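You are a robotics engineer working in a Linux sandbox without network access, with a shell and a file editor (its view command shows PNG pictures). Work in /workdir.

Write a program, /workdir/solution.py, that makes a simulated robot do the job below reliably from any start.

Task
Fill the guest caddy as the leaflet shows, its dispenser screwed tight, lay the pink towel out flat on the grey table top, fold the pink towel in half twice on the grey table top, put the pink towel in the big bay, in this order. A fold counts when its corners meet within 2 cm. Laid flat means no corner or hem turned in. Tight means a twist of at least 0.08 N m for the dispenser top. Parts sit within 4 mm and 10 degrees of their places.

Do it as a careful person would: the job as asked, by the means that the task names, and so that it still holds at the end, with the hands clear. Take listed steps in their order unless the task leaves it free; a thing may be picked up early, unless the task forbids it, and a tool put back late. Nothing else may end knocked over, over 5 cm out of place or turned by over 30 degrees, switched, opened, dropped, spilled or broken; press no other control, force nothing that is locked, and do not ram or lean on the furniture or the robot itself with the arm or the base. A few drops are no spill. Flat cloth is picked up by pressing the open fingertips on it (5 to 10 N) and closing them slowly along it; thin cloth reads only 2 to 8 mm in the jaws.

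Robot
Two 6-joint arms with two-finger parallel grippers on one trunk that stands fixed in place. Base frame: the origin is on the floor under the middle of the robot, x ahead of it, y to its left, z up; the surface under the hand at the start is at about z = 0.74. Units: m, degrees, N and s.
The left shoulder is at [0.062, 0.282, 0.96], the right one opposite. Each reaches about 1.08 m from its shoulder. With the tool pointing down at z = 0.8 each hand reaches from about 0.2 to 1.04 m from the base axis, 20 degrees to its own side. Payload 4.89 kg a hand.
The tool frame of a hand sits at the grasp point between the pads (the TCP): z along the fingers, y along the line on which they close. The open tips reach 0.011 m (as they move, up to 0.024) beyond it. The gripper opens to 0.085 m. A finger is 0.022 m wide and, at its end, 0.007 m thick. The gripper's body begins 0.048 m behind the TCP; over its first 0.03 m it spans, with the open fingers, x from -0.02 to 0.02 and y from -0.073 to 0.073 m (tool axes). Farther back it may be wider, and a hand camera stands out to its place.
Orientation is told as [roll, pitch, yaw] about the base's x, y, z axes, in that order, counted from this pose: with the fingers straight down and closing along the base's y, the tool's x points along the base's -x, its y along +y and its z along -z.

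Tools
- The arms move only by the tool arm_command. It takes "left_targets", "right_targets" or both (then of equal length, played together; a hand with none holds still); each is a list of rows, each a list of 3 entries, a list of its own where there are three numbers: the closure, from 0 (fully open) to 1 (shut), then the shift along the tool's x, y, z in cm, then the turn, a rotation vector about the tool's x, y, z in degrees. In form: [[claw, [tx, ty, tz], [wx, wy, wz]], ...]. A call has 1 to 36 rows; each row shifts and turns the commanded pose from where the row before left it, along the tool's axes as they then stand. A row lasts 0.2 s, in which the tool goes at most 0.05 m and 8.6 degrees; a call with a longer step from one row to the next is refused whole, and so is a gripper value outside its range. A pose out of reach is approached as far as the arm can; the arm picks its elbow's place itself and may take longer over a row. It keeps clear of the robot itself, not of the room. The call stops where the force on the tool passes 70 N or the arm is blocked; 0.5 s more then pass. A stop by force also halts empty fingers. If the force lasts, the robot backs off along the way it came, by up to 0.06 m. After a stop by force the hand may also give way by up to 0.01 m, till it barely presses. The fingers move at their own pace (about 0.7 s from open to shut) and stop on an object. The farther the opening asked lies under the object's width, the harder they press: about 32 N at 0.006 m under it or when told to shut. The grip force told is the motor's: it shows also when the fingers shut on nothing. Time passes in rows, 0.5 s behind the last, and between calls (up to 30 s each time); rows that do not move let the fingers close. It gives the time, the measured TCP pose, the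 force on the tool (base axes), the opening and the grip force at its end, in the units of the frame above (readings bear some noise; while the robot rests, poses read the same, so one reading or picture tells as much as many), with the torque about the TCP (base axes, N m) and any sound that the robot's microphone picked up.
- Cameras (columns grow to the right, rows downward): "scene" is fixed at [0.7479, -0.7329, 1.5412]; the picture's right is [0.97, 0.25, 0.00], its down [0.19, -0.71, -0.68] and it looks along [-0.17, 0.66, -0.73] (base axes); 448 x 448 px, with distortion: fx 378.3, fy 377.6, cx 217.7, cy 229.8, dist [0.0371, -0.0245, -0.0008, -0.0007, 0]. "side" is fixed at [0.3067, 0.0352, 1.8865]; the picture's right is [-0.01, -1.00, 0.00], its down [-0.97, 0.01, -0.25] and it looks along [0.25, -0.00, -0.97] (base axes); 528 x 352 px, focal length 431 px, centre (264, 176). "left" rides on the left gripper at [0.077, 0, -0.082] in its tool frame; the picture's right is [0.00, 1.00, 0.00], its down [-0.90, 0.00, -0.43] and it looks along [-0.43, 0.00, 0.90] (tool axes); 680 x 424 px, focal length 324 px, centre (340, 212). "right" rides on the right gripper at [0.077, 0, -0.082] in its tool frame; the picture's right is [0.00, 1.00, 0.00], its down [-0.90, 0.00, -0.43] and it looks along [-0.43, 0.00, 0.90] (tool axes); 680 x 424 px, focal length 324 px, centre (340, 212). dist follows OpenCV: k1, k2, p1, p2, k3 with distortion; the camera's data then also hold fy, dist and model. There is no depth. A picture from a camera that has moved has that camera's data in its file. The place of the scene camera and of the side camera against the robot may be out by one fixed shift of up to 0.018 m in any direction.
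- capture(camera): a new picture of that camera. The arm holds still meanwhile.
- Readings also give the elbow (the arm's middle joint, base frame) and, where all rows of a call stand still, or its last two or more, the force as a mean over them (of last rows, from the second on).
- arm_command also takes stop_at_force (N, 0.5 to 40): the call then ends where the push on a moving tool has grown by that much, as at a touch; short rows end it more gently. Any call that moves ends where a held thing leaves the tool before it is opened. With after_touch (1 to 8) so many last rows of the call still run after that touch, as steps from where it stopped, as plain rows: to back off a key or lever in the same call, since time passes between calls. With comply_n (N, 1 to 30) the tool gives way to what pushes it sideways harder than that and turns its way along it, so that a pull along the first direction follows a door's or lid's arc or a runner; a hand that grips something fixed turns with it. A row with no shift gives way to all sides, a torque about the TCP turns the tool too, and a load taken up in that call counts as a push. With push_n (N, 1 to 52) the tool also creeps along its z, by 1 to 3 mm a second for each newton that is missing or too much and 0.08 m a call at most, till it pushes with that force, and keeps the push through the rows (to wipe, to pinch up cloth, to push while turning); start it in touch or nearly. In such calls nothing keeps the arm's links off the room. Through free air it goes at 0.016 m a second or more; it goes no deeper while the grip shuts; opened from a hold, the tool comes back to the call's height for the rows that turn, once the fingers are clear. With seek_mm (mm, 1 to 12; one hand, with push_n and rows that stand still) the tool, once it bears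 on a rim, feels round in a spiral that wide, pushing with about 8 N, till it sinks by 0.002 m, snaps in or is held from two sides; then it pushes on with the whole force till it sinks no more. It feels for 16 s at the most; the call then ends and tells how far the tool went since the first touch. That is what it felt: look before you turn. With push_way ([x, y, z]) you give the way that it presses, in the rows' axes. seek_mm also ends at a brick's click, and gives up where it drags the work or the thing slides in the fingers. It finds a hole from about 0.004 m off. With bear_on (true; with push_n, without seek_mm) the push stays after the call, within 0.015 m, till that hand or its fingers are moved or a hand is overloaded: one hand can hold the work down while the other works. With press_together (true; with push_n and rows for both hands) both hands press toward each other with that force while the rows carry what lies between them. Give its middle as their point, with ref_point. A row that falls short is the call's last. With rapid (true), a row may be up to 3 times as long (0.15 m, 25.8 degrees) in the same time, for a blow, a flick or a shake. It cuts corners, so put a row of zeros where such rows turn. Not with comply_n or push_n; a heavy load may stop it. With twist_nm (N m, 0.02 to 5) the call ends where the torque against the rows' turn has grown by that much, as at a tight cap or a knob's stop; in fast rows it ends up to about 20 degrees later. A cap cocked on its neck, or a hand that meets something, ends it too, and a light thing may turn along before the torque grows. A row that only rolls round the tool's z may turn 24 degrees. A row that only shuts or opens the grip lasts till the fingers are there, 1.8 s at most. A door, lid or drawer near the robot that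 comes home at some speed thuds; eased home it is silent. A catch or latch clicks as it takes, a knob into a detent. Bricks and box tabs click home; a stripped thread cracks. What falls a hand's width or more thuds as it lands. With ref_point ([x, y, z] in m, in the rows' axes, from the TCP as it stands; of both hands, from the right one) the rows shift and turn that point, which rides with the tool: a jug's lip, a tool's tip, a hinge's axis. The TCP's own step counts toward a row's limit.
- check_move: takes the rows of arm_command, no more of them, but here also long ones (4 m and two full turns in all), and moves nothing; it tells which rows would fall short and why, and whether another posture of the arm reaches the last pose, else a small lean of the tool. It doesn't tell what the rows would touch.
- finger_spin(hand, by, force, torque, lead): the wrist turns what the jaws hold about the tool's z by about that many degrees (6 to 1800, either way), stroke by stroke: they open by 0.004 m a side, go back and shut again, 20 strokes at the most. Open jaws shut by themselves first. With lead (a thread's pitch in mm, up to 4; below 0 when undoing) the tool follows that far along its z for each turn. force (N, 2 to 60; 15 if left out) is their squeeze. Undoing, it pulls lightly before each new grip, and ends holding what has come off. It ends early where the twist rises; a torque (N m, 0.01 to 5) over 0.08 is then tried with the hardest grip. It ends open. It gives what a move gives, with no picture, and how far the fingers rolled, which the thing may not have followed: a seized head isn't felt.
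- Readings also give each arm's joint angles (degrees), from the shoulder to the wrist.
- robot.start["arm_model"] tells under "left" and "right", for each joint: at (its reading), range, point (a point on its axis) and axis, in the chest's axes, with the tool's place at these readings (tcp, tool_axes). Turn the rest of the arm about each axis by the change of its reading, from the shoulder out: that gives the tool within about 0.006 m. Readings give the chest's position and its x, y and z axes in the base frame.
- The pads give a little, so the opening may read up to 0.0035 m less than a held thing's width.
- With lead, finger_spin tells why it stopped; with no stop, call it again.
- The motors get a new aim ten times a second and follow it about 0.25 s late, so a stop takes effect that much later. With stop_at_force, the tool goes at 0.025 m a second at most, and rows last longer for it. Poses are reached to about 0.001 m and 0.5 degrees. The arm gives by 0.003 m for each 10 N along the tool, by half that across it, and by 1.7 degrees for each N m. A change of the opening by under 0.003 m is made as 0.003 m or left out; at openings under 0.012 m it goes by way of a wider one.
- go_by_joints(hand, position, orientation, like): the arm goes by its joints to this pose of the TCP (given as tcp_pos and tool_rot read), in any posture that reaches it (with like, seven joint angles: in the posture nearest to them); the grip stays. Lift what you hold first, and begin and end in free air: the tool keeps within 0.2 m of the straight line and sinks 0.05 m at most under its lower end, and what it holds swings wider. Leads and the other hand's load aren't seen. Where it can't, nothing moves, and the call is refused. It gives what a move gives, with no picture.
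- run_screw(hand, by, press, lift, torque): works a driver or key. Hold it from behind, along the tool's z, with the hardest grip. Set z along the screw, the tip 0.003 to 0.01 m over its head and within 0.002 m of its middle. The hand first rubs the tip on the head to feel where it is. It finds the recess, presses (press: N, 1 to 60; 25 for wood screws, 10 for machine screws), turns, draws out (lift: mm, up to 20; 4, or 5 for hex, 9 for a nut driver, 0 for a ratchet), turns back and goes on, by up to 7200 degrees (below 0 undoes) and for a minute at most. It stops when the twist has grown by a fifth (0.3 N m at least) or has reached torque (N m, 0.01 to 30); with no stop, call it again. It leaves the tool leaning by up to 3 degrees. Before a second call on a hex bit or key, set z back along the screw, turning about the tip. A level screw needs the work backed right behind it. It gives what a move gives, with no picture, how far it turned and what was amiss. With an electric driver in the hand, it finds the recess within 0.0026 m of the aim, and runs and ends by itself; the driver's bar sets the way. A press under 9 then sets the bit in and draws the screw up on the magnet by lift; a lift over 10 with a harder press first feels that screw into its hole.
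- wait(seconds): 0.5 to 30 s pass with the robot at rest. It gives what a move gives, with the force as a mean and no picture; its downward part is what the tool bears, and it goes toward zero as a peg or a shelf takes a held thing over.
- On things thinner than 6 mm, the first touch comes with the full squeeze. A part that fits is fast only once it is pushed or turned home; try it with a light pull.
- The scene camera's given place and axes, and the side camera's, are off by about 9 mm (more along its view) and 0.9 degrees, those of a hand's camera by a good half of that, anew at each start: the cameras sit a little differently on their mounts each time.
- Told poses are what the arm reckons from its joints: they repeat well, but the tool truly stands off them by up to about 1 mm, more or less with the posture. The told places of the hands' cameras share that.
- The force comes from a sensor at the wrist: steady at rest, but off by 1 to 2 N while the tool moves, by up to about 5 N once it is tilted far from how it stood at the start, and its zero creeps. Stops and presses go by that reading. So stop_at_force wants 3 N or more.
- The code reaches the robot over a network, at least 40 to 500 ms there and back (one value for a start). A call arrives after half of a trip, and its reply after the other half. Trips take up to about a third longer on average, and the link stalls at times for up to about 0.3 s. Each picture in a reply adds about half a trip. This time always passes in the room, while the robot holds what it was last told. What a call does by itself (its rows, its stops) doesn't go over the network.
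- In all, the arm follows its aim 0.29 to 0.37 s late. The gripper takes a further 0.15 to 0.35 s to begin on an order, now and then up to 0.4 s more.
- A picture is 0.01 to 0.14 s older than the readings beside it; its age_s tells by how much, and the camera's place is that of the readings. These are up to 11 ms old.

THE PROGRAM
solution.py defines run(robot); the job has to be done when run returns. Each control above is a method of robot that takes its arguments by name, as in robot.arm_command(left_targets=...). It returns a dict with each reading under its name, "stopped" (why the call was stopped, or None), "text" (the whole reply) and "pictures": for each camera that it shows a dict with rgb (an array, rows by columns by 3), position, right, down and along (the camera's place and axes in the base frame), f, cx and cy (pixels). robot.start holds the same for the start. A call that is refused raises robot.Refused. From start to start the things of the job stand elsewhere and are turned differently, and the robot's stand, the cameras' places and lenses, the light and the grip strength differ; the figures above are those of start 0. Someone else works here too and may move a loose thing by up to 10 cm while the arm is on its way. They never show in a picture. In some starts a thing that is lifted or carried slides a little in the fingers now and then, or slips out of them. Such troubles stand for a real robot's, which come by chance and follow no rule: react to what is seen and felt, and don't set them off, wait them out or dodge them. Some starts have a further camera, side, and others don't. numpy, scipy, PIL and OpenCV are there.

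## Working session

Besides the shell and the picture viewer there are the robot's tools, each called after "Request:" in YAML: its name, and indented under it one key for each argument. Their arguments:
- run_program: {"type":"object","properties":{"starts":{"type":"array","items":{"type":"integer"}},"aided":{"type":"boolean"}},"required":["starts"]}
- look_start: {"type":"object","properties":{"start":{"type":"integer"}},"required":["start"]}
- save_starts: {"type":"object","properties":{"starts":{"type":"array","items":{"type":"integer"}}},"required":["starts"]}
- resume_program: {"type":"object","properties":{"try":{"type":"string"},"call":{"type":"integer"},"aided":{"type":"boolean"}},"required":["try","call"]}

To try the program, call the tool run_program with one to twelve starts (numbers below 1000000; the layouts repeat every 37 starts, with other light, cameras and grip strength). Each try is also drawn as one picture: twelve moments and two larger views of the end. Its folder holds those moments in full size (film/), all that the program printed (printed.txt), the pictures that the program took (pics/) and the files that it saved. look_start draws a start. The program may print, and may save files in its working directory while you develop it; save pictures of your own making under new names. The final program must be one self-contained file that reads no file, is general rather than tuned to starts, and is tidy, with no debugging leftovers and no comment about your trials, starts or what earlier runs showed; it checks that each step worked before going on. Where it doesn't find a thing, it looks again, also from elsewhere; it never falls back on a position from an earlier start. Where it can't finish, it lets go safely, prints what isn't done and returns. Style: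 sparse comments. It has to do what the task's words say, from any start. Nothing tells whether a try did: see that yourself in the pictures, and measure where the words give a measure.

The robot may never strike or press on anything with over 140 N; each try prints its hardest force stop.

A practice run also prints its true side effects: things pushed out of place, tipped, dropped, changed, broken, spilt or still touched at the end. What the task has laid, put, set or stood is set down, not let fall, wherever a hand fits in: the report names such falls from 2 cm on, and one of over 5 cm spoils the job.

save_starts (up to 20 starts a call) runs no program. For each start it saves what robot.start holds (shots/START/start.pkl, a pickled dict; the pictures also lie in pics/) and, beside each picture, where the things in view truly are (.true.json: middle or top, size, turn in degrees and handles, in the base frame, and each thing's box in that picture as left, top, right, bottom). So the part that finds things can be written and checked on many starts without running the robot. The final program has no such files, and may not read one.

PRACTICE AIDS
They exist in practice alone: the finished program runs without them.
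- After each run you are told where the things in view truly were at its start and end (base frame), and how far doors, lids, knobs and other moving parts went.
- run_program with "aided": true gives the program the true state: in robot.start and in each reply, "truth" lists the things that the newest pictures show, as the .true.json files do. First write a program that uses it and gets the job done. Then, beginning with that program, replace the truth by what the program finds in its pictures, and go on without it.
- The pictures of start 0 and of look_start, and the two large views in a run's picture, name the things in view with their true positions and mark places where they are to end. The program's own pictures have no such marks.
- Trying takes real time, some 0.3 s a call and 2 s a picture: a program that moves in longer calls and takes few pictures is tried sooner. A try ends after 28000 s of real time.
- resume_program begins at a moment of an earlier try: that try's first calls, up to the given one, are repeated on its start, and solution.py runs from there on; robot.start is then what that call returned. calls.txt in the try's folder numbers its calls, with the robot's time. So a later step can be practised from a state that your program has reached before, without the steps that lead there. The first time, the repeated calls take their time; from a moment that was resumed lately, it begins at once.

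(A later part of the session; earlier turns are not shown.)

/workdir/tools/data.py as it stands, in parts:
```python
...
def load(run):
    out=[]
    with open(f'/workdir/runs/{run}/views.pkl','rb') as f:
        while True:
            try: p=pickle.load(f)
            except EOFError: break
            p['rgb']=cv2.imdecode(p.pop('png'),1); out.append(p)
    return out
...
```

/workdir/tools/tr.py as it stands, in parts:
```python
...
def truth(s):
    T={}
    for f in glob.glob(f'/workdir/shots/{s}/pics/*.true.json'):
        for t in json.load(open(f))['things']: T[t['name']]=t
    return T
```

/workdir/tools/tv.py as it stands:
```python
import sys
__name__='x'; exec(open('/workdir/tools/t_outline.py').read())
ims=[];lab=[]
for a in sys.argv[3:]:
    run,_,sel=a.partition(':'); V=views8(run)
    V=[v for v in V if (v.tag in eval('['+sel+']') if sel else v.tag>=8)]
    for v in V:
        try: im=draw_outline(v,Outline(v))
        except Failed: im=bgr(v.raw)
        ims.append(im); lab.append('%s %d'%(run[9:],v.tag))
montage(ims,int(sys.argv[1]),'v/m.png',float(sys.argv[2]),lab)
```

View /workdir/v/m.png

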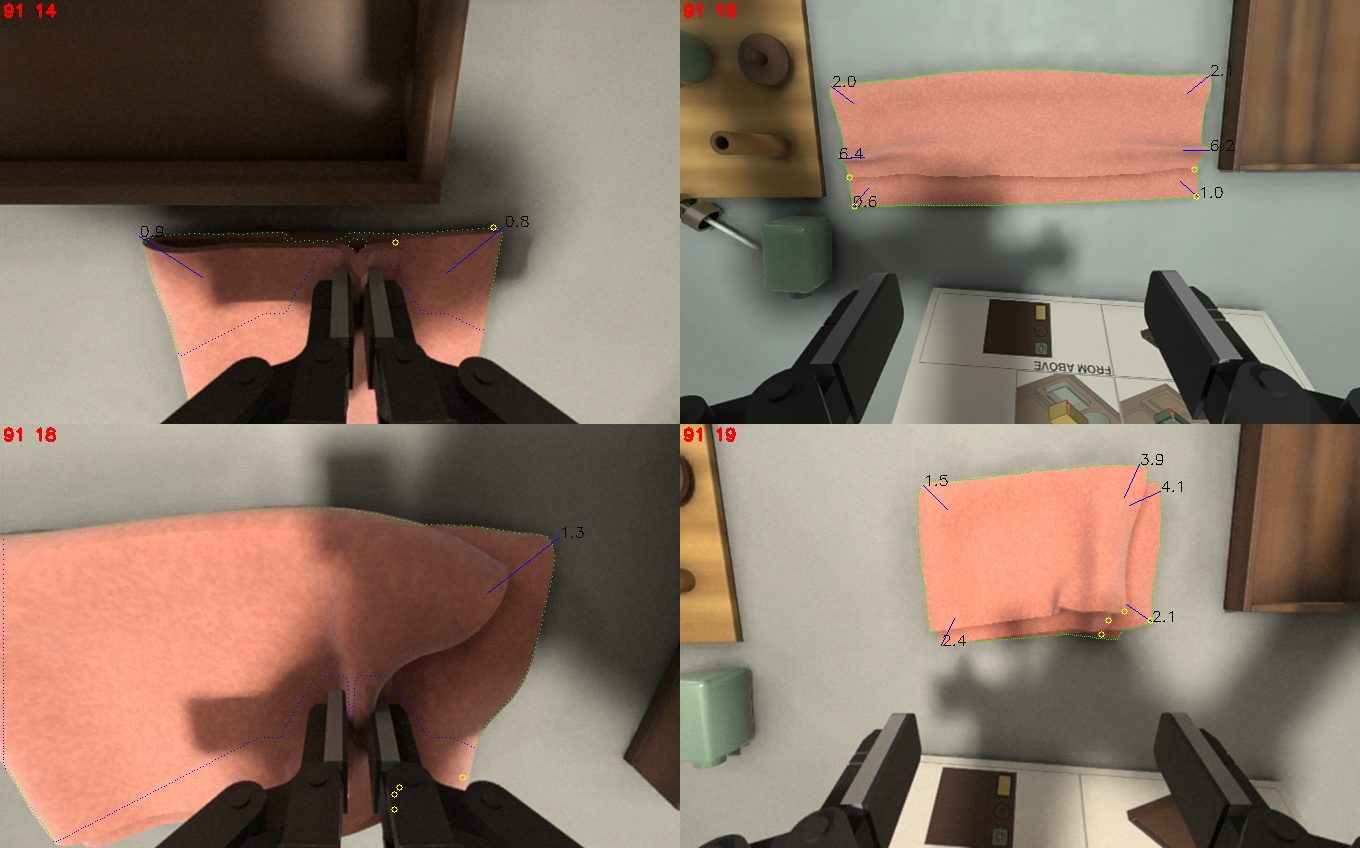

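View /workdir/runs/021_start91/film.png

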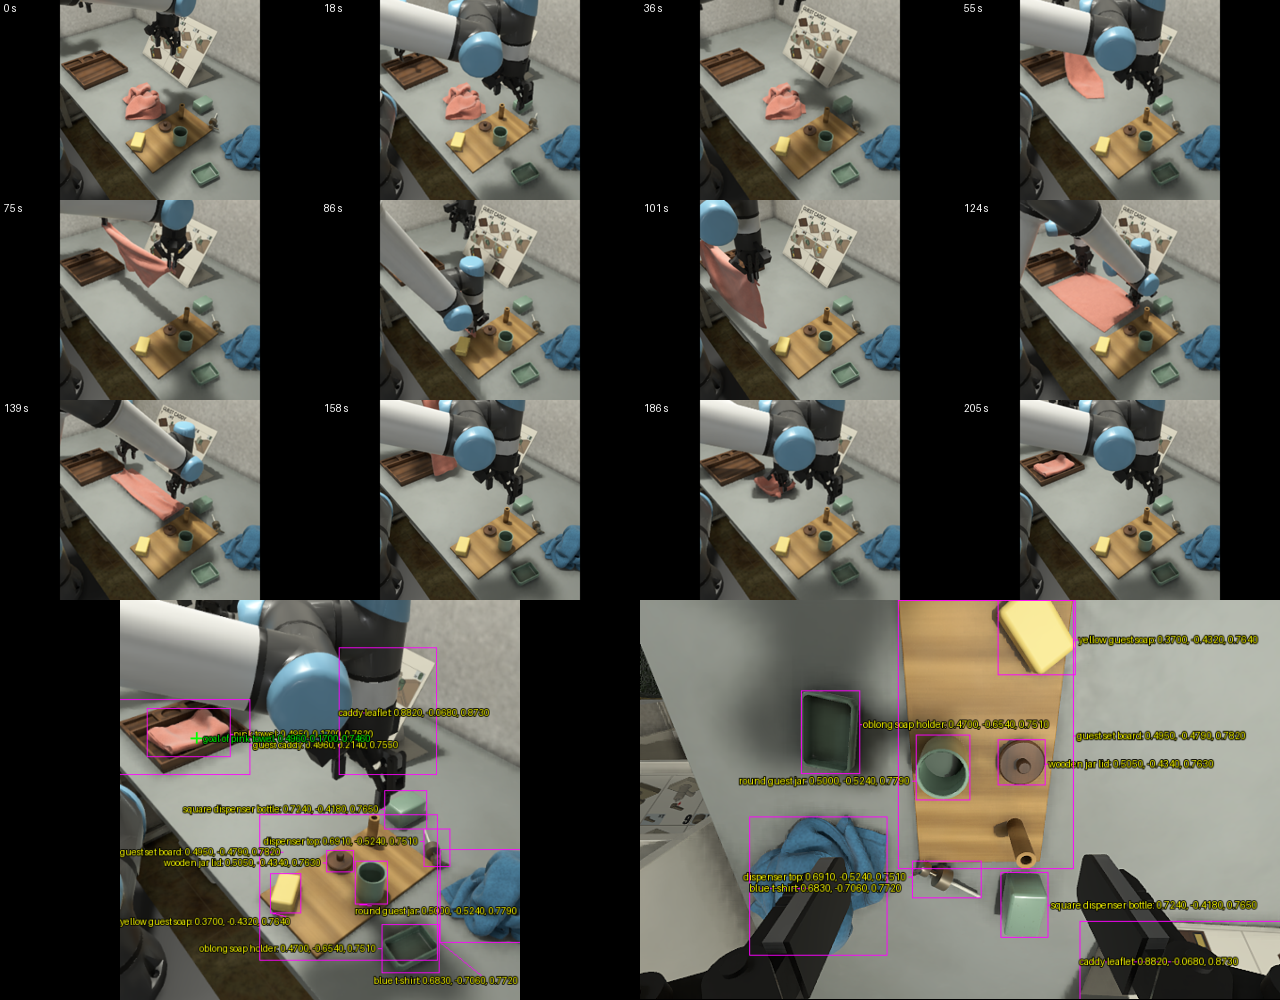

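```bash
cd /workdir; python - <<'E'
import json,glob
f=sorted(glob.glob('shots/16/**/*scene*.true.json',recursive=True))[0]
for t in json.load(open(f)): print(t['name'],t.get('centre'),t.get('size'),t.get('tilt'))
E
for s in 16 53 90; do echo == $s; grep -n "carry r\|FAILED\|diag" runs/021_start$s/log.txt | cut -c1-200 | head -9; grep -n -i "force" runs/021_start$s/calls.txt | cut -c1-250| head; done; head -c 600 runs/021_start16/calls.txt; ls runs/021_start53/film
```

```text
== 16
27:  76 carry r off [ 0.1  0.4 -2.4] yaw 45 F [0.8,-0.3,0.4] gap 6.1 
28:  76 diagonal 0.483 1.000
31:  86 carry r off [ 5.2 -1.  10.9] yaw 45 F [9.3,6.9,32.6] gap 6.5 
38: 106 carry r off [ 0.2 -1.  -1.4] yaw 90 F [1.2,-1.2,0.3] gap 6.1 
42: 114 carry r off [-1.   2.4 -1.1] yaw 90 F [0.6,-0.8,0.7] gap 6.1 
49: 136 carry r off [-0.2  0.1 -2.7] yaw 90 F [0.5,-0.5,-0.2] gap 4.2 
52: 141 carry r off [-0.1  0.4 -0.1] yaw 90 F [0.6,0.0,0.4] gap 4.2 
55: 144 carry r off [ 0.3 -0.9 -0.3] yaw 90 F [0.6,-0.6,0.3] gap 4.2 
63: 147 carry r off [0.1 0.6 1.3] yaw 90 F [0.7,-0.4,0.1] gap 4.2 
== 53
27:  82 carry r off [ 0.2  0.5 -2.5] yaw 45 F [-0.1,0.5,-0.9] gap 3.9 
28:  82 diagonal 0.480 1.000
31:  92 carry r off [ 3.9  0.8 10.7] yaw 45 F [6.9,8.7,29.1] gap 3.9 
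33:  93 FAILED the arm stopped on its way (stopped in row 2 (right hand): the force on the tool passed its limit at 70 N (the readings are from after the stop); the commanded pose is now the measured 
34: 108 carry r off [-0.4 -0.6 -1.2] yaw 45 F [-0.4,0.1,-0.2] gap 3.9 
48: 153 carry r off [ 0.9  0.4 -4.2] yaw 45 F [-0.3,0.7,-0.6] gap 3.9 
49: 153 diagonal 0.360 -1.000
52: 161 carry r off [ 0.8  2.2 -1.5] yaw 1 F [-0.3,3.6,-0.5] gap 3.9 
56: 169 carry r off [ 0.7  1.9 -0.5] yaw 0 F [0.4,3.6,-0.2] gap 3.9 
== 90
27:  72 carry r off [ 1.2  0.8 -1.9] yaw 45 F [-0.2,0.5,-0.3] gap 4.4 
28:  72 diagonal 0.481 1.000
31:  82 carry r off [ 4.5 -0.5 11.4] yaw 45 F [5.4,8.6,33.3] gap 4.8 
38: 101 carry r off [ 0.  -0.4 -1.7] yaw 90 F [-0.1,0.6,0.2] gap 4.4 
42: 109 carry r off [-0.5  1.6 -0.4] yaw 90 F [-0.3,0.3,0.5] gap 4.4 
49: 131 carry r off [ 1.1 -0.3 -2. ] yaw -0 F [0.0,0.6,-0.5] gap 4.4 
53: 139 carry r off [ 0.3 -0.3 -0.8] yaw 0 F [-0.8,0.2,0.7] gap 4.4 
60: 160 carry r off [-0.3 -0.6 -3. ] yaw 90 F [-0.1,0.2,-0.1] gap 4.1 
63: 165 carry r off [-0.4 -0.4  0.5] yaw 90 F [0.4,0.6,0.6] gap 4.1 
1 2.1 s arm_command
2 2.3 s capture
3 2.7 s capture
4 5.6 s arm_command
5 5.8 s capture
6 6.2 s capture
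7 8.9 s arm_command
8 9.1 s capture
9 9.5 s capture
10 12.2 s arm_command
11 12.4 s capture
12 12.8 s capture
13 20.2 s arm_command
14 21.6 s arm_command
15 24.3 s arm_command
16 25.7 s arm_command
17 30.0 s arm_command
18 31.4 s arm_command
19 33.9 s arm_command
20 35.3 s arm_command
21 39.2 s arm_command
22 39.5 s capture
23 44.6 s arm_command
24 46.0 s arm_command
25 48.1 s arm_command
26 51.1 s arm_command
27 55.1 s arm_command
28 59.0 s arm_command
29 61.9 s arm_command
30 62.1 s captur00_0s.png
01_28s.png
02_55s.png
03_86s.png
04_108s.png
05_139s.png
06_176s.png
07_222s.png
08_266s.png
09_319s.png
10_362s.png
11_408s.pngTraceback (most recent call last):
  File "<stdin>", line 3, in <module>
TypeError: string indices must be integers, not 'str'
```

```bash
cd /workdir; cat tools/mock.py; cat /tmp/m2.py; cat src/c_view.py
```

```text
exec(open('/workdir/tools/dev.py').read()); exec(open('/workdir/src/x_towel.py').read())
from tr import truth
class Mock:
    class Refused(Exception): pass
    def __init__(self,s):
        self.start=pickle.load(open(f'shots/{s}/start.pkl','rb')); self.H={k:Hand(k,self.start) for k in('left','right')}; self.t=0; self.polys=[]; self.n=0
    def reply(self):
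        r=dict(self.start); r.update(stopped=None,time_s=self.t,text='')
        for k,h in self.H.items():
            e=Rotation.from_matrix(h.R@DOWN).as_euler('xyz',degrees=True)
            r[k+'_tcp_pos']=h.p.tolist(); r[k+'_tool_rot']=e.tolist(); r[k+'_finger_gap']=max(0.008,0.0852*(1-h.claw))
        return r
    def arm_command(self,left_targets=None,right_targets=None,**o):
        self.n+=1; n=len(left_targets or right_targets); assert 1<=n<=36; self.t+=0.2*n+0.9; bad=set()
        for i in range(n):
            if 'after_touch' in o and i<n-1 and norm(self.H['left'].p-self.H['right'].p)>self.lengths[0]: continue
            for k,rows in(('left',left_targets),('right',right_targets)):
                if not rows: continue
                c,t,w=rows[i]; h=self.H[k]; assert norm(t)<=(15 if 'rapid' in o else 5) and norm(w)<=8.6 and 0<=c<=1
                h.p=h.p+h.R@vec(*t)/100; h.R=h.R@rot(w); h.claw=c
                if not h.reaches(h.pose): bad.add((k,'reach',tuple(h.p.round(2).tolist()),round(yaw_of(h.R))))
                if h.pose(0,0,tip_reach(0.0852*(1-c)))[2]<TABLE+0.002: bad.add((k,'table'))
                cl=h.pose(gripper_cloud(max(0.008,0.0852*(1-c))))
                for nm,(sh,po) in zip(('walls','board','post','easel'),room.solids()):
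                    d=sh.distance(po.inverse()(cl))
                    if d<0.004 and not(nm=='board' and d>-0.01): bad.add((k,nm,round(float(d),3)))
            for z in(0,-0.12,-0.24):
                d=norm(self.H['left'].pose(0,0,z)-self.H['right'].pose(0,0,z))
                if d<0.19: bad.add(('close',round(d,2)))
        if 'after_touch' in o: self.lengths.pop(0)
        if bad: print('  call',self.n,sorted(bad,key=str)[:3],len(bad))
        return self.reply()
    def poly(self):
        import traceback
        names=[f.name for f in traceback.extract_stack()]
        for n in names[::-1]:
            if n in self.polys:
                p=self.polys[n]; return p.pop(0) if len(p)>1 else p[0]
    def capture(self,camera):
        if camera=='scene': return {}
        h=self.H[camera]; im=np.full((424,680,3),150,np.uint8); cam=h.pose@CAMERA
        q=(np.array([at(p,CLOTH) for p in self.poly()])-cam.p)@cam.R; uv=q[:,:2]/q[:,2:]*323.7+[339.5,211.5]
        cv2.fillPoly(im,[(uv*8).astype(np.int32)],(235,150,130),cv2.LINE_AA,3)
        return {'pictures':{camera:dict(rgb=im,f=323.7,cx=340,cy=212)}}
def keep(*a): pass
def keep_start(*a): pass
import io,contextlib
for s,f in eval(sys.argv[1]):
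    r=Mock(s); J=Whole(r); T=truth(s); room=J.room; k=f
    variant(k)
    room.caddy=Pose(at(T['guest caddy']['centre'],.74)); t=T['guest set board']; room.board=Pose(at(t['centre'],.74),rz(wrap(t['yaw']+90,180)))
    t=T['caddy leaflet']; room.leaflet=Pose(at(t['centre'],.74),rz(t['yaw']+90))@Pose([-.0965,0,0])
    for h in(J.left,J.right): h.mount['known']=True
    J.ease_caddy(); J.make_room(); print('start',s,J.centre.round(3),round(J.near,3),round(J.far,3),np.round(J.free_band(),3)); c=J.centre; st=min(J.far-0.035,c[0]+0.15); P=lambda *a:[c[:2]+p for p in a]
    flat=P((0.135,0.206),(-0.135,0.206),(-0.135,-0.206),(0.135,-0.206)); g=c[0]+0.135-min(J.far-0.05,c[0]+0.115); strip=P((0.135-g,0.206),(-g,0.2),(-g,-0.2),(0.135-g,-0.206))
    r.polys=dict(spread=[P((0.1,0.1),(0.1,-0.02),(-0.05,-0.1),(-0.1,0),(0,0.1)),P((0.135,0.206),(-0.05,0.2),(-0.135,0.1),(-0.135,-0.206),(0.135,-0.206)) if f%2 else P((-0.135,0.206),(0.05,0.2),(0.135,0.1),(0.135,-0.206),(-0.135,-0.206)),flat],
      trail=[P((0,-0.06),(0.08,0.02),(0.05,0.4),(-0.05,0.4),(-0.08,0.02))],
      take_flap=[[(st-0.07,c[1]-0.08),(st-0.25,c[1]-0.23),(st-0.25,c[1]+0.23),(st-0.07,c[1]+0.08),(st-0.13,c[1])]],
      double=[strip,strip,strip,strip,P((0.135-g,0.15),(-g,0.15),(-g,-0.05),(0.135-g,-0.05))],fold=[strip],fold_again=[P((0.135-g,0.15),(-g,0.15),(-g,-0.05),(0.135-g,-0.05))],stow=[P((0.135,0.5),(0,0.5),(0,0.3),(0.135,0.3))])
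    Outline.right_flap_on_top=lambda s: f%3==0
    r.lengths=[0.46,0.35,0.35,0.35,0.35]
    J.stow(J.fold_again(J.fold(J.spread()))); print('  time',r.t,'calls',r.n,len(r.polys))
src=open('/workdir/tools/mock.py').read()
src=src.replace("def keep(*a): pass","""def keep(*a): pass
import traceback
_ap=Body.apart
def ap(self,poses):
    d=_ap(self,poses)
    if d<0.015:
        a,b=(h.balls(poses.get(h,h.pose)) for h in (self.left,self.right))
        D=(np.linalg.norm(a[:,None,:3]-b[:,:3],axis=2)-a[:,3:]-b[:,3]); i=np.unravel_index(D.argmin(),D.shape)
        print('apart %.3f'%d,i,[(poses.get(h,h.pose).p.round(2).tolist(),round(yaw_of(poses.get(h,h.pose).R)),round(angle(poses.get(h,h.pose).R[:,2],-UP))) for h in (self.left,self.right)],[f.name for f in traceback.extract_stack()[-7:-2]])
    return max(d,0.02)
Body.apart=ap
""")
exec(src)


# Hue (degrees in log chroma against the table), its spread, the least and the most saturation.
COLOURS = {
    'green': (-147, 24, 0.075, 9),
    'yellow': (-84, 11, 0.09, 9),
    'board': (-56, 9, 0.2, 9),
    'wood': (-35, 11, 0.11, 9),
    'pink': (-12, 9, 0.2, 9),
    'metal': (-45, 24, 0.04, 0.3),
    'blue': (150, 25, 0.2, 9),
}


def ramp(x, low, high):
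    return np.clip((x - low) / (high - low), 0, 1)


def sample(image, uv):
    """Bilinear values of an image at an array of pixel positions."""
    flat = uv.reshape(-1, 2).astype(np.float32)
    n = len(flat)
    flat = np.resize(flat, (n // 1024 + 1, 1024, 2))
    out = cv2.remap(image, flat, None, cv2.INTER_LINEAR, borderMode=cv2.BORDER_CONSTANT)
    return out.reshape((-1,) + image.shape[2:])[:n].reshape(uv.shape[:-1] + image.shape[2:])


CAMERA = Pose([0.077, 0, -0.082], rot([0, -25.4, 0]) @ rz(90))


class View:
    """One picture of a hand camera; mount is that camera's shared correction."""

    def __init__(self, picture, mount, hand, gap):
        self.told = hand @ CAMERA
        self.mount, self.hand, self.gap = mount, hand, gap
        self.f, self.centre = picture['f'], vec(picture['cx'] - 0.5, picture['cy'] - 0.5)
        logs = np.log(cv2.GaussianBlur(picture['rgb'].astype(np.float32), (0, 0), 0.7) + 8)
        self.size = logs.shape[1::-1]
        self.light = logs.mean(axis=2)
        chroma = np.dstack([logs[..., 0] - logs[..., 1], logs[..., 2] - logs[..., 1]])
        some = chroma[::3, ::3][(self.light[::3, ::3] > 4.2) & (self.light[::3, ::3] < 5.5)]
        counts = np.histogram2d(*some.T, bins=41, range=[[-0.205, 0.205]] * 2)[0]
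        grey = np.unravel_index(cv2.GaussianBlur(counts, (0, 0), 1).argmax(), counts.shape)
        self.chroma = chroma - np.float32(mount.setdefault('grey', (vec(*grey) - 20) * 0.01))
        self.saturation, hue = cv2.cartToPolar(self.chroma[..., 0], self.chroma[..., 1], angleInDegrees=True)
        self.hue, self.burnt = hue, ramp(logs[..., 0], math.log(215), math.log(252))
        self.maps = {}
        self.update()

    def update(self):
        self.pose = self.told @ self.mount['fix']
        self.eye = self.pose.p
        self.clear = np.zeros(self.size[::-1], np.float32)
        self.clear[3:-3, 3:-3] = 1
        for piece in finger_outlines(self.gap):
            hull = cv2.convexHull(self.project(self.hand(piece)).astype(np.int32))
            cv2.fillConvexPoly(self.clear, hull, 0)
            cv2.polylines(self.clear, [hull], True, 0, 11 if self.mount['known'] else 45)

    def project(self, points, pose=None):
        pose = pose or self.pose
        q = (points - pose.p) @ pose.R
        return q[..., :2] * (self.f / np.maximum(q[..., 2:], 0.01)) + self.centre

    def ground(self, uv, z):
        """Where the rays of these pixels meet the level z."""
        uv = (np.asarray(uv, float) - self.centre) / self.f
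        rays = np.concatenate([uv, np.ones_like(uv[..., :1])], axis=-1) @ self.pose.R.T
        return self.eye + rays * ((z - self.eye[2]) / np.minimum(rays[..., 2:], -0.05))

    def colour(self, name):
        if name not in self.maps:
            hue, spread, least, most = COLOURS[name]
            off = np.abs((self.hue - hue + 180) % 360 - 180)
            self.maps[name] = (ramp(off, 1.6 * spread, 0.8 * spread) * ramp(self.saturation, 0.6 * least, 1.4 * least)
                               * ramp(self.saturation, 1.2 * most, 0.8 * most) * ramp(self.light, 3.2, 3.6)).astype(np.float32)
            if name == 'pink':
                red, blue = self.chroma[..., 0], self.chroma[..., 1]
                self.maps[name][(self.burnt > 0) & (red - blue > 0.14 - 0.095 * self.burnt) & (red > 0.12 - 0.115 * self.burnt)
                                & (np.abs(blue + 0.091) < 0.079)] = 1
        return self.maps[name]

    def features(self, name):
        """Brightness, chroma and the share of one colour, in one image."""
        if (name,) not in self.maps:
            self.maps[name,] = np.dstack([self.light, self.chroma, self.colour(name)])
        return self.maps[name,]

    def ridges(self):
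        """For eight directions, how near each pixel is to an edge that faces that way."""
        if 'ridges' not in self.maps:
            image = np.dstack([self.light, 1.5 * cv2.GaussianBlur(self.chroma, (0, 0), 0.8)])
            gx, gy = (cv2.Sobel(image, -1, *d, scale=0.25) for d in ((1, 0), (0, 1)))
            xx, yy, xy = ((a * b).sum(axis=2) for a, b in ((gx, gx), (gy, gy), (gx, gy)))
            power = xx + yy + 1e-9
            strength = power / (power + 0.1 ** 2) * self.clear
            maps = []
            for a in np.arange(8) * np.pi / 4:
                facing = (((xx - yy) * math.cos(a) + 2 * xy * math.sin(a)) / power).clip(0) ** 2
                maps.append(cv2.blur(cv2.dilate(strength * facing, np.ones((3, 3), np.uint8)), (3, 3)))
            self.maps['ridges'] = np.array(maps)
        return self.maps['ridges']

    def sees(self, points):
        return sample(self.clear, self.project(points)) > 0.9


def finger_outlines(gap):
    """Convex outlines of what the gripper's own camera sees of it, in tool axes."""
    tip, y = tip_reach(gap), gap / 2
    pieces = []
    for s in (-1, 1):
        pad = [(y, tip), (y + 0.008, tip), (y + 0.014, tip - 0.02), (y, tip - 0.04), (y + 0.018, tip - 0.04)]
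        link = [(y, tip - 0.038), (y + 0.022, tip - 0.038), (0.075, -0.055), (max(0, y - 0.025), -0.055)]
        pieces.append(np.array([(x, s * a, z) for x in (-0.011, 0.011) for a, z in pad]))
        pieces.append(np.array([(x, s * a, z) for x in (-0.016, 0.016) for a, z in link]))
    return pieces


def ring(radius, z=0.0, x=0.0, y=0.0, n=28):
    a = np.arange(n) * 2 * np.pi / n
    return np.c_[x + radius * np.cos(a), y + radius * np.sin(a), np.full(n, z)]


def frame(hx, hy, z=0.0, r=0.0, x=0.0, y=0.0):
    """A rectangle of half sizes hx, hy with corners of radius r, anticlockwise."""
    out = []
    for k, (sx, sy) in enumerate(((1, 1), (-1, 1), (-1, -1), (1, -1))):
        for a in np.linspace(90 * k, 90 * k + 90, 4 if r else 1):
            out.append(vec(x + sx * (hx - r), y + sy * (hy - r), z) + r * heading(a))
    return np.array(out)


def resample(loop, spacing, along=(0, 0, 0)):
    """Points and tangents on a closed polyline, evenly spaced as seen along a direction."""
    closed = np.vstack([loop, loop[:1]])
    steps = np.diff(closed, axis=0)
    lengths = np.linalg.norm(steps - np.outer(steps @ along, along), axis=1) + 1e-9
    ends = np.cumsum(lengths)
    n = max(6, int(ends[-1] / spacing))
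    s = (np.arange(n) + 0.5) * ends[-1] / n
    k = np.searchsorted(ends, s)
    tangents = steps[k] / lengths[k, None]
    return closed[k + 1] - tangents * (ends[k] - s)[:, None], tangents


class Shape:
    """A thing as convex pieces, with rims (loop, step in brightness outward) on its top."""

    def __init__(self, colour, pieces, rims=(), spacing=0.003, trust=1.0):
        self.colour, self.spacing, self.trust = colour, spacing, trust
        self.pieces = [np.vstack(p) for p in pieces]
        self.points = np.vstack(self.pieces)
        self.low, self.high = self.points.min(axis=0), self.points.max(axis=0)
        self.middle = self.points.mean(axis=0)
        self.planes = [np.unique(ConvexHull(p).equations.round(5), axis=0) for p in self.pieces]
        self.rims = [resample(loop, spacing) + (step,) for loop, step in rims]

    def distance(self, points):
        """About how near the nearest of these points (own axes) comes."""
        near = points[((points > self.low - 0.03) & (points < self.high + 0.03)).all(axis=1)]
        if not len(near):
            return 0.03
        return min((near @ planes[:, :3].T + planes[:, 3]).max(axis=1).min() for planes in self.planes)

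    def hides(self, points, eye):
        """Which points (own axes) lie behind the shape as seen from the eye."""
        hidden = np.zeros(len(points), bool)
        for planes in self.planes:
            start = points @ planes[:, :3].T + planes[:, 3] + 0.0006
            slope = (eye - points) @ planes[:, :3].T
            t = -start / np.where(np.abs(slope) < 1e-9, 1e-9, slope)
            enter = np.where(slope < 0, t, 0).max(axis=1)
            hidden |= np.maximum(enter, 0) < np.minimum(np.where(slope >= 0, t, 1).min(axis=1), 1)
        return hidden

    def edges(self, view, pose):
        """Visible edge points (own axes), their outward normals in the picture, and their kind."""
        eye = pose.inverse()(view.eye)
        found = []
        for piece in self.pieces:
            order = cv2.convexHull(view.project(pose(piece)).astype(np.float32), returnPoints=False)[:, 0]
            points, tangents = resample(piece[order], self.spacing, unit(eye - piece[0]))
            found.append((points, tangents, np.full(len(points), 2)))
        for points, tangents, step in self.rims:
            if eye[2] - points[0, 2] > 0.25 * norm(eye - points[0]):
                found.append((points, -tangents, np.full(len(points), step)))
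        points, tangents, kinds = (np.concatenate(x) for x in zip(*found))
        uv = view.project(pose(points))
        along = view.project(pose(points + tangents * 0.001)) - uv
        normals = along[:, ::-1] * [1, -1] / (np.linalg.norm(along, axis=1, keepdims=True) + 1e-9)
        keep = (sample(view.clear, uv) > 0.9) & ~self.hides(points, eye)
        return points[keep], uv[keep], normals[keep], kinds[keep]


def match_edges(shape, pose, view, reach, others=()):
    """For each visible edge point of the model, the best edge in the picture within reach pixels."""
    points, uv, normals, kinds = shape.edges(view, pose)
    for other, place in others:
        back = place.inverse()
        keep = ~other.hides(back(pose(points)), back(view.eye))
        points, uv, normals, kinds = points[keep], uv[keep], normals[keep], kinds[keep]
    if len(points) < 4:
        return None
    zoom = max(1.0, 0.24 / norm(pose(points[0]) - view.eye))
    wide, reach = reach > 10, reach * zoom
    t = np.arange(-2 * math.ceil(reach) - 2, 2 * math.ceil(reach) + 3) * 0.5
    line = uv[:, None] + normals[:, None] * t[:, None]
    side = normals[:, None, ::-1] * [1.2, -1.2]
    image = view.features(shape.colour)
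    profile = (sample(image, line + side) + sample(image, line - side)) / 2
    step, t = profile[:, 4:] - profile[:, :-4], t[2:-2]
    polarity = np.where(np.abs(kinds) == 1, kinds, 0)[:, None]
    light = np.where(polarity != 0, np.maximum(step[..., 0] * polarity, 0), np.abs(step[..., 0]))
    outline = (kinds == 2)[:, None]
    strength = (np.where(outline, 0.5, 1) * light + 1.5 * np.hypot(step[..., 1], step[..., 2])
                - np.where(outline, 0.3, 0) * step[..., 3]).clip(0)
    if wide:
        strength = (-0.5 * step[..., 3] * outline).clip(0)
    strength *= sample(view.clear, line[:, 2:-2]) > 0.9
    best = (np.sqrt(strength) * np.exp(-0.5 * (t / (1.2 * reach)) ** 2)).argmax(axis=1).clip(1, len(t) - 2)
    rows = np.arange(len(best))
    for _ in range(2):
        best = (best + np.array([strength[rows, best + d] for d in (-1, 0, 1)]).argmax(axis=0) - 1).clip(1, len(t) - 2)
    a, b, c = (strength[rows, best + d] for d in (-1, 0, 1))
    offset = t[best] + 0.5 * (0.5 * (a - c) / np.minimum(a - 2 * b + c, -1e-6)).clip(-1, 1)
    trust = np.where(kinds == 2, shape.trust, 1)
    return points, uv + normals * offset[:, None], normals / zoom, b ** 2 / (b ** 2 + 0.1 ** 2) * trust, offset / zoom, trust


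def fit(shape, pose, views, reaches, loose, others=(), axes=np.eye(3), mount=None):
    """Move a model until its edges lie on those of the pictures.

    loose is the pose's expected error along and about the axes; with mount, that camera's place is fitted too.
    """
    scale = np.array(tuple(loose) + ((0.005,) * 3 + (0.6,) * 3 if mount else ()))
    middle = pose(shape.middle)
    first = mount['fix'] if mount else None

    def unpack(x):
        x = x * scale
        turn = rot(axes @ x[3:6])
        moved = Pose(middle + turn @ (pose.p - middle) + axes @ x[:3], turn @ pose.R)
        return moved, first @ Pose(x[6:9], rot(x[9:])) if mount else None

    def residuals(x, matches):
        moved, fix = unpack(x)
        return np.concatenate([((v.project(moved(m[0]), v.told @ fix if v.mount is mount else None) - m[1]) * m[2]).sum(1)
                               for v, m in matches])

    x = np.zeros(len(scale))
    for reach in reaches:
        matches = [(v, match_edges(shape, unpack(x)[0], v, reach, others)) for v in views]
        matches = [(v, m) for v, m in matches if m]
        if not matches:
            break
        weight = np.concatenate([m[3] for _, m in matches])
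        r = residuals(x, matches)
        J = np.array([residuals(x + 0.01 * e, matches) - r for e in np.eye(len(x))]).T / 0.01
        dx = np.zeros(len(x))
        for _ in range(5):
            w = 0.25 * weight / (1 + ((r + J @ dx) / (0.3 * reach)) ** 2) ** 2 / max(1, reach / 3) ** 2
            dx = -np.linalg.solve(J.T @ (J * w[:, None]) + np.eye(len(x)), J.T @ (w * r) + x)
        x = x + dx
        if mount:
            mount['fix'] = unpack(x)[1]
            for v in views:
                v.update()
    return unpack(x)[0]


def support(shape, pose, views, others=()):
    """The share of the model's visible edges that the pictures bear out."""
    matches = [m for m in (match_edges(shape, pose, v, 2, others) for v in views) if m]
    if not matches:
        return 0.0
    weight, offset, trust = (np.concatenate([m[k] for m in matches]) for k in (3, 4, 5))
    return float((weight * np.exp(-0.5 * offset ** 2)).sum() / (trust.sum() + 8))
```

```bash
cd /workdir; cat tools/tr.py; python - <<'E'
import sys; sys.path.insert(0,'tools')
from tr import truth
for n,t in truth(16).items(): print(n,t.get('centre'),t.get('size'),t.get('tilt'))
E
cat src/d_search.py; cat tools/dev.py tools/t_outline.py
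```

```text
import json,glob,pickle
def truth(s):
    T={}
    for f in glob.glob(f'/workdir/shots/{s}/pics/*.true.json'):
        for t in json.load(open(f))['things']: T[t['name']]=t
    return T
square dispenser bottle [0.677, -0.445, 0.785] [0.05, 0.05, 0.091] 0
round guest jar [0.439, -0.494, 0.779] [0.054, 0.054, 0.06] 0
wooden jar lid [0.48, -0.404, 0.763] [0.054, 0.054, 0.029] 0
oblong soap holder [0.372, -0.62, 0.751] [0.056, 0.084, 0.022] 0
yellow guest soap [0.342, -0.426, 0.764] [0.043, 0.071, 0.03] 0
dispenser top [0.569, -0.371, 0.774] [0.032, 0.048, 0.105] 122
pink towel [0.477, -0.157, 0.76] None None
grey table top None [1.46, 0.78] None
big bay None [0.176, 0.244] None
caddy leaflet [0.743, -0.09, 0.873] [0.42, 0.193, 0.265] 0
guest caddy [0.445, 0.18, 0.755] [0.28, 0.26, 0.03] 0
guest set board [0.434, -0.449, 0.782] [0.17, 0.32, 0.085] 0

MIDDLE = {'bottle': 0.045, 'pump': 0.012, 'jar': 0.03, 'lid': 0.012, 'holder': 0.011, 'soap': 0.015}


def lattice(low, high, step):
    xs, ys = (np.arange(a, b + 1e-9, step) for a, b in zip(low, high))
    return np.dstack(np.meshgrid(xs, ys, indexing='ij'))


def colour_map(views, colour, cells, z):
    """The mean share of a colour that the views show at these places on the level z."""
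    points = np.dstack([cells, np.full(cells.shape[:2], z)])
    total, weight = 0, 0.3
    for v in views:
        uv = v.project(points)
        w = sample(v.clear, uv) * ((v.eye[2] - z) / np.linalg.norm(points - v.eye, axis=2)) ** 4
        total, weight = total + w * sample(v.colour(colour), uv), weight + w
    return np.float32(total / weight)


def peaks(heat, cells, apart, least, most):
    heat, found = heat.copy(), []
    while len(found) < most and heat.max() > least:
        found.append(cells[np.unravel_index(heat.argmax(), heat.shape)])
        heat[np.linalg.norm(cells - found[-1], axis=2) < apart] = 0
    return found


def best_views(views, p, n):
    """The views that show the place p and its surroundings best."""
    around = p + np.vstack([ring(0.04, n=8), ring(0.015, 0.03, n=4)])
    rated = [(v.sees(around).mean() ** 2 * unit(v.eye - p)[2] / norm(v.eye - p), k) for k, v in enumerate(views)]
    return [views[k] for rate, k in sorted(rated, reverse=True)[:n] if rate > 0.3]


def slide(shape, pose, views, shifts):
    """How well the model's edges and colour fit the pictures at each of these shifts."""
    total, count = np.zeros(len(shifts)), 30
    middle = pose(shape.middle)
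    for v in views:
        _, uv, normals, kinds = shape.edges(v, pose)
        moves = v.project(middle + shifts) - v.project(middle)
        width, height = v.size
        base = np.rint(moves) @ [1, width]

        def look(image, places, layer=0):
            index = (np.rint(places) @ [1, width] + layer * width * height)[None] + base[:, None]
            return image.take(index.astype(int), mode='clip').sum(axis=1)

        facing = np.rint(np.arctan2(normals[:, 1], normals[:, 0]) * 8 / np.pi) % 8
        uv_out, out = uv[kinds == 2], 3 * normals[kinds == 2]
        colour = v.colour(shape.colour)
        total += look(v.ridges(), uv, facing) + 0.5 * (look(colour, uv_out - out) - look(colour, uv_out + out))
        count += len(uv)
    return total / count


def guesses(name, spot, views, span=0.027):
    """Likely poses of a part near a spot, with their scores."""
    shape, found = SHAPES[name], []
    shifts = lattice((-span, -span), (span, span), 0.003).reshape(-1, 2) @ np.eye(2, 3)
    for turn, period in RESTS[name]:
        best = (0, None)
        for yaw in range(0, period, 10):
            R = rz(yaw) @ rot(turn)
            z = TABLE + 0.004 - (shape.points @ R[2]).min()
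            pose = Pose(at(spot - R[:2, 2] * MIDDLE[name], z), R)
            scores = slide(shape, pose, views, shifts)
            if scores.max() > best[0]:
                best = (scores.max(), Pose(pose.p + shifts[scores.argmax()], R))
        if best[1]:
            found.append(best)
    return found


def find_slab(views, shape, low, high):
    """The rough pose of the caddy or the board, from its colour."""
    cells = lattice(low, high, 0.005)
    share = colour_map(views, shape.colour, cells, TABLE + 0.7 * shape.high[2])
    best = (0.3, None)
    for yaw in range(-24, 25, 3):
        beyond = (np.abs(lattice((-0.22, -0.22), (0.22, 0.22), 0.005) @ rz(yaw)[:2, :2]) - shape.high[:2]).max(axis=2)
        inside, outside = (beyond < 0) & (beyond > -0.05), (beyond > 0) & (beyond < 0.025)
        heat = cv2.filter2D(share, -1, inside / inside.sum() - outside / outside.sum(), borderType=cv2.BORDER_CONSTANT)
        if heat.max() > best[0]:
            best = (heat.max(), Pose(at(cells[np.unravel_index(heat.argmax(), heat.shape)], TABLE), rz(yaw)))
    return best[1]


def find_leaflet(views, low, high):
    """The middle of the leaflet's foot, from the bright margin along its foot and sides."""
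    feet = lattice(low, high, 0.006).reshape(-1, 2) @ np.eye(2, 3) + TABLE * UP
    slope = vec(0.5, 0, 0.866)
    edge = [(vec(0, y, 0), slope * 0.005, vec(-0.006, 0, 0)) for y in np.linspace(-0.19, 0.19, 12)]
    edge += [(slope * d + (0, s * 0.21, 0), vec(0, -s * 0.005, 0), vec(0, s * 0.007, 0))
             for s in (-1, 1) for d in (0.02, 0.05, 0.08, 0.11)]
    pairs = np.array([(p + inward, p + outward) for p, inward, outward in edge])
    best = (0.25, None)
    for yaw in np.arange(-21, 22, 3):
        total, count = 0, 8
        for v in views:
            uv = v.project(feet[:, None, None] + pairs @ rz(yaw).T)
            light, seen = sample(v.light, uv), sample(v.clear, uv).min(axis=2)
            pale = sample(v.saturation, uv[:, :, 0]) < 0.15
            total = total + (seen * pale * ramp(light[..., 0] - light[..., 1], 0.02, 0.15)).sum(axis=1)
            count = count + 0.5 * seen.sum(axis=1) + 3
        scores = total / count
        if scores.max() > best[0]:
            best = (scores.max(), Pose(feet[scores.argmax()] - 0.005 * heading(yaw), rz(yaw)))
    return best[1]


def polish(name, pose, views, others=()):
    """Fit a part freely; the pump, which leans in many ways, from several first poses."""
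    shape, starts = SHAPES[name], [pose]
    if name == 'pump' and pose.tilt > 60:
        across = unit(np.cross(UP, pose.R[:, 2]))
        starts += [Pose(pose.p, rot(across * a) @ pose.R @ rz(b)) for a, b in ((-14, 0), (16, 0), (0, 20), (0, -20))]
    fits = [fit(shape, q, views, (7, 5, 4, 3, 2), (0.008, 0.008, 0.005, 8, 8, 10), others) for q in starts]
    return max(((support(shape, q, views, others), q) for q in fits), key=lambda f: f[0])


def fit_resting(name, pose, views, level, others=()):
    """Fit a part on the assumption that it rests on a level surface."""
    shape = SHAPES[name]
    for reaches in ((8, 6, 4), (3, 2)):
        if name == 'pump':
            R = rot(unit(np.cross(UP, pose.R[:, 2])) * (102.7 - pose.tilt)) @ pose.R
            low = (shape.pieces[0] @ R[2]).min()
            axes, loose = np.c_[unit(at(R[:, 2], 0)), unit(np.cross(UP, R[:, 2])), UP], (0.005, 0.005, 0.0005, 2, 0.7, 6)
            R = max((R @ rz(a) for a in range(-24, 25, 8)), key=lambda Q: support(shape, Pose(pose.p, Q), views[-1:]))
        else:
            k = np.abs(pose.R[2]).argmax()
            axis = pose.R[:, k] * np.sign(pose.R[2, k])
            R = rot(unit(np.cross(axis, UP)) * angle(axis, UP)) @ pose.R
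            low = (shape.points @ R[2]).min()
            axes, loose = np.eye(3), (0.005, 0.005, 0.0005, 0.3, 0.3, 6)
        p = pose(0, 0, MIDDLE[name]) - R[:, 2] * MIDDLE[name]
        pose = fit(shape, Pose(at(p, level - low), R), views, reaches, loose, others, axes)
    return support(shape, pose, views, others), pose
import sys; sys.path.insert(0,'/workdir/tools')
from data import *; from mont import montage; import time
import glob as _g, os; os.chdir('/workdir')
for _file in sorted(_g.glob("/workdir/src/[a-w]_*.py")): exec(compile(open(_file).read(),_file,"exec"))
def mkviews(V,mounts=None):
    mounts=mounts or {s:{'fix':Pose([0,0,0]),'known':False} for s in('left','right')}
    out=[]
    for p in V:
        if 'tool' not in p: continue
        v=View(p,mounts[p['cam']],Pose(p['tool'][0],p['tool'][1]),p['tool'][2]); v.raw=p; v.tag=p['tag']; v.cam=p['cam']; out.append(v)
    return out,mounts
def draw(v,items,s=2,centre=None,r=90,matches=False):
    im=bgr(v.raw).copy(); im[v.clear==0]=im[v.clear==0]//2+np.uint8([60,0,0])
    im=cv2.resize(im,None,fx=s,fy=s,interpolation=cv2.INTER_CUBIC)
    for sh,po in items:
        P,uv,n,k=sh.edges(v,po)
        for u,kk in zip(uv,k): cv2.circle(im,tuple(((u+0.5)*s*8-4).astype(int)),8,(0,0,255) if kk==2 else (255,0,0),-1,cv2.LINE_AA,3)
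    if centre is not None:
        u=(v.project(centre)+.5)*s; im=cv2.getRectSubPix(im,(2*r*s,2*r*s),(float(u[0]),float(u[1])))
    return im
def fitdims(make,d0,cases,reaches=(3,2,2),free=None):
    """cases: list of (pose, views); make(d)->Shape; estimates dims with poses fixed"""
    d=np.array(d0,float)
    for reach in reaches:
        sh=make(d); Js=[];rs=[];ws=[]
        alts=[make(d+0.0002*e) for e in np.eye(len(d))]
        for po,views in cases:
            for v in views:
                m=match_edges(sh,po,v,reach)
                if not m: continue
                P,uv,n,k=sh.edges(v,po); J=[]
                for a in alts:
                    P2,uv2,n2,k2=a.edges(v,po)
                    if len(P2)==0: J.append(np.zeros(len(P))); continue
                    D=np.linalg.norm(P[:,None]-P2[None],axis=2)+(k[:,None]!=k2[None])*1+(n@n2.T<0.95)*1; j=D.argmin(1)
                    J.append(np.clip(((uv2[j]-uv)*(n+n2[j])/2).sum(1)*(D.min(1)<sh.spacing),-1,1))
                Js.append(np.array(J).T); rs.append(m[4]); ws.append(m[3])
        J=np.vstack(Js); r=np.concatenate(rs); w0=np.concatenate(ws); dx=np.zeros(len(d))
        for _ in range(6):
            w=w0/(1+((r-J@dx)/(0.4*reach))**2)**2
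            dx=np.linalg.solve(J.T@(J*w[:,None])+0.05*np.eye(len(d)),J.T@(w*r))
        d=d+dx*0.0002
    return d
def cal7(s,tags=None):
    MM=pickle.load(open('/workdir/v/mounts7.pkl','rb'))[s]
    M={k:{'fix':Pose(m[0],m[1]),'known':True,'grey':m[2]} for k,m in MM.items()}
    raw=load(f'007_start{s}'); T=alltruth(raw)
    return mkviews([p for p in raw if tags is None or p['tag'] in tags],M)[0],T
NAMES={'bottle':'square dispenser bottle','jar':'round guest jar','lid':'wooden jar lid','holder':'oblong soap holder','soap':'yellow guest soap','pump':'dispenser top','board':'guest set board'}

def views8(run):
    out=[]; M={}
    for p in load(run):
        m={'fix':Pose(p['fix'][0],p['fix'][1]),'known':True}
        if p['fix'][2] is not None: m['grey']=p['fix'][2]
        M[p['cam']]=M.get(p['cam']) or m
        if norm(p['fix'][0])>0 and norm(M[p['cam']]['fix'].p)==0: M[p['cam']]['fix']=m['fix']
        out.append(p)
    return mkviews(out,M)[0]
def room_of(v):
    r=Room(); P={k:Pose(*q) for k,q in v.raw['parts'].items()}
    r.caddy,r.board,r.leaflet=(P.pop(k,None) for k in('caddy','board','leaflet')); r.parts=P; return r
exec(open('/workdir/tools/dev.py').read())
def draw_outline(v,o,s=1):
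    im=bgr(v.raw).copy()
    for u,r in zip(v.project(o.points),o.real): cv2.circle(im,tuple(u.round().astype(int)),0,(0,255,0) if r else (255,0,0),-1)
    for c in o.corners:
        a,b=v.project(np.array([c.tip,c.tip+0.03*c.inward])).round().astype(int)
        cv2.line(im,tuple(a),tuple(b),(255,0,0),1); cv2.putText(im,'%.1f'%c.fault,tuple(a),0,0.5,(0,0,0),1)
    t=v.raw['truth'].get('pink towel')
    if t:
        for k,u in enumerate(v.project(np.array(t['own_corners']))): cv2.circle(im,tuple(u.round().astype(int)),3,(0,255,255),1)
    return im
if __name__=='__main__':
    ims=[]
    for s in S7:
        V,T=cal7(s,['over','sur','cal'])
        best=None
        for v in V:
            try: o=Outline(v)
            except Failed: continue
            q=o.real.mean()*unit(v.eye-o.middle)[2]
            if not best or q>best[0]: best=(q,v,o)
        _,v,o=best; im=draw_outline(v,o); u=v.project(o.middle)
        ims.append(cv2.getRectSubPix(im,(300,300),(float(u[0]),float(u[1]))))
        c=o.freest()
        print(s,'%.2f'%c.fault,np.round(np.linalg.norm((np.array(T['pink towel']['own_corners'])-c.tip)[:,:2],axis=1),3))
    montage(ims,6,'v/m.png')
```

View /workdir/runs/021_start53/film/03_86s.png

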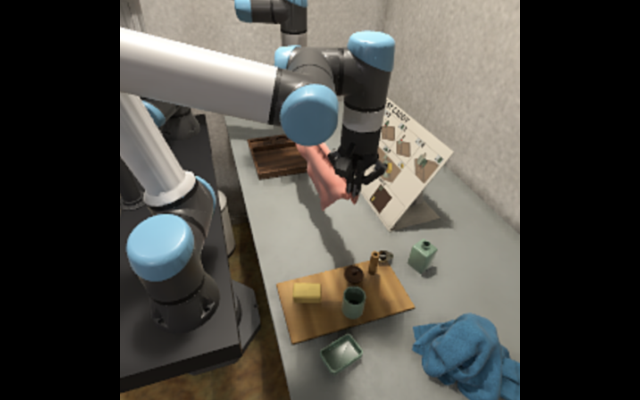

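```bash
cd /workdir; grep -n -B9 -A1 "would meet" runs/021_start54/log.txt | cut -c1-200; python tools/tf.py 021 54 107 165 202 33 70 16 90 53| grep -v "^   "; python tools/tv.py 3 0.66 021_start107:10,11,12,13,14,15
```

```text
81- 200 right flap
82- 202 pic 17 l
83- 202   T [[0.564,-0.267,0.745],[0.447,-0.426,0.753],[0.637,-0.121,0.743],[0.427,0.051,0.743]] 0.600 0.786 sides [0.198,0.359,0.271,0.346]
84- 202   O [0.477,-0.141] -22.9 [0.261,0.313] area 0.506 cut  [0.563,-0.271]:2.0 [0.428,0.051]:0.4
85- 212 pinch 50 c3 l off [ 20.3 -14.7  -2.5] yaw 55 F [-2.3,1.4,7.0] gap 6.0 
86- 213 carry r off [-0.4 -0.5  0.6] yaw -45 F [0.8,-0.3,1.4] gap 4.1 
87- 218 pic 18 r
88- 218   T [[0.564,-0.267,0.745],[0.422,-0.408,0.754],[0.637,-0.121,0.743],[0.459,0.027,0.743]] 0.580 0.778 sides [0.2,0.359,0.231,0.312]
89- 218   O [0.544,-0.185] 0.0 [0.188,0.416] area 0.380 cut  [0.562,-0.268]:1.4 [0.64,-0.119]:0.5
90: 218 FAILED the arms would meet
91- 235 carry l off [-0.1  0.  -3.7] yaw 45 F [-0.2,-0.5,-0.4] gap 5.5 
54 {36 0.308} l2:6.0 t3.4 t1.0 r0:7.9 (d.449) RF l-1:6.7 r1:6.0 (e.314) {150 0.885} r1:4.3 t0.8 l3:4.3 (d.450) RF l3:6.0 X[the arms would meet] {242 0.489}

107 {38 0.352} l2:6.2 t0.7 r0:5.9 (d.450) l3:6.2 (e.302) {120 0.901} l2:5.9 r1:5.9 (e.314) {149 1.020} l3:7.0 r0:6.2 (e.314) {180 1.052} l3:6.2 r0:3.9 (e.313) {208 1.020} l2:3.9 r1:7.0 (e.332) {238 1.032FLAT} l3:5.1 r0:4.3 l2:8.6 l-1:12.9
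165 {40 0.310} l2:5.6 t0.9 r0:5.6 (d.459) l3:6.4 (e.305) {125 0.912} l2:5.3 r-1:7.3 (e.354) {156 1.023} l3:5.3 r0:5.9 (e.324) {186 1.031FLAT} l3:3.9 r0:5.9 l2:8.7 l-1:12.3
202 {43 0.304} l2:6.0 t0.8 r0:4.4 (d.463) l3:6.4 (e.350) {130 1.025FLAT} l3:4.4 r0:6.0 l2:8.4 l-1:13.2
33 {36 0.352} l2:4.1 t0.6 r0:4.1 (d.446) l3:4.3 (e.302) {116 0.899} l2:4.1 r1:4.1 (e.313) {144 1.025FLAT} l3:4.1 r0:5.5 l3:7.9 l-1:15.6
70 {36 0.355} l2:7.2 t0.7 r0:6.0 (d.483) l3:6.4 (e.351) {113 1.040FLAT} l3:7.2 r0:7.6 l2:10.0 l-1:18.4
16 {39 0.314} l2:7.2 t0.5 r0:6.1 (d.483) l3:4.2 (e.349) {121 1.026FLAT} l3:6.8 r0:6.8 l2:7.6 l-1:11.8
90 {37 0.312} l2:6.1 t0.7 r0:4.8 (d.481) l3:4.4 (e.344) {116 0.942} l3:6.5 r0:4.4 (e.316) {145 1.015FLAT} l3:6.8 r0:4.4 l2:8.8 l-1:14.3
53 {42 0.314} l2:4.3 t0.5 r0:3.9 (d.480) X[the arm stopped on its way ] {114 0.410} l-1:6.2 t0.9 r1:4.3 (d.360) (e.361) {176 0.581} l2:3.9 t1.2 t0.7 r0:3.9 (d.456) RF l2:7.0 r1:3.9 (e.297) {302 1.015FLAT} l2:3.9 r1:5.9 l3:10.1 l-1:9.4
```

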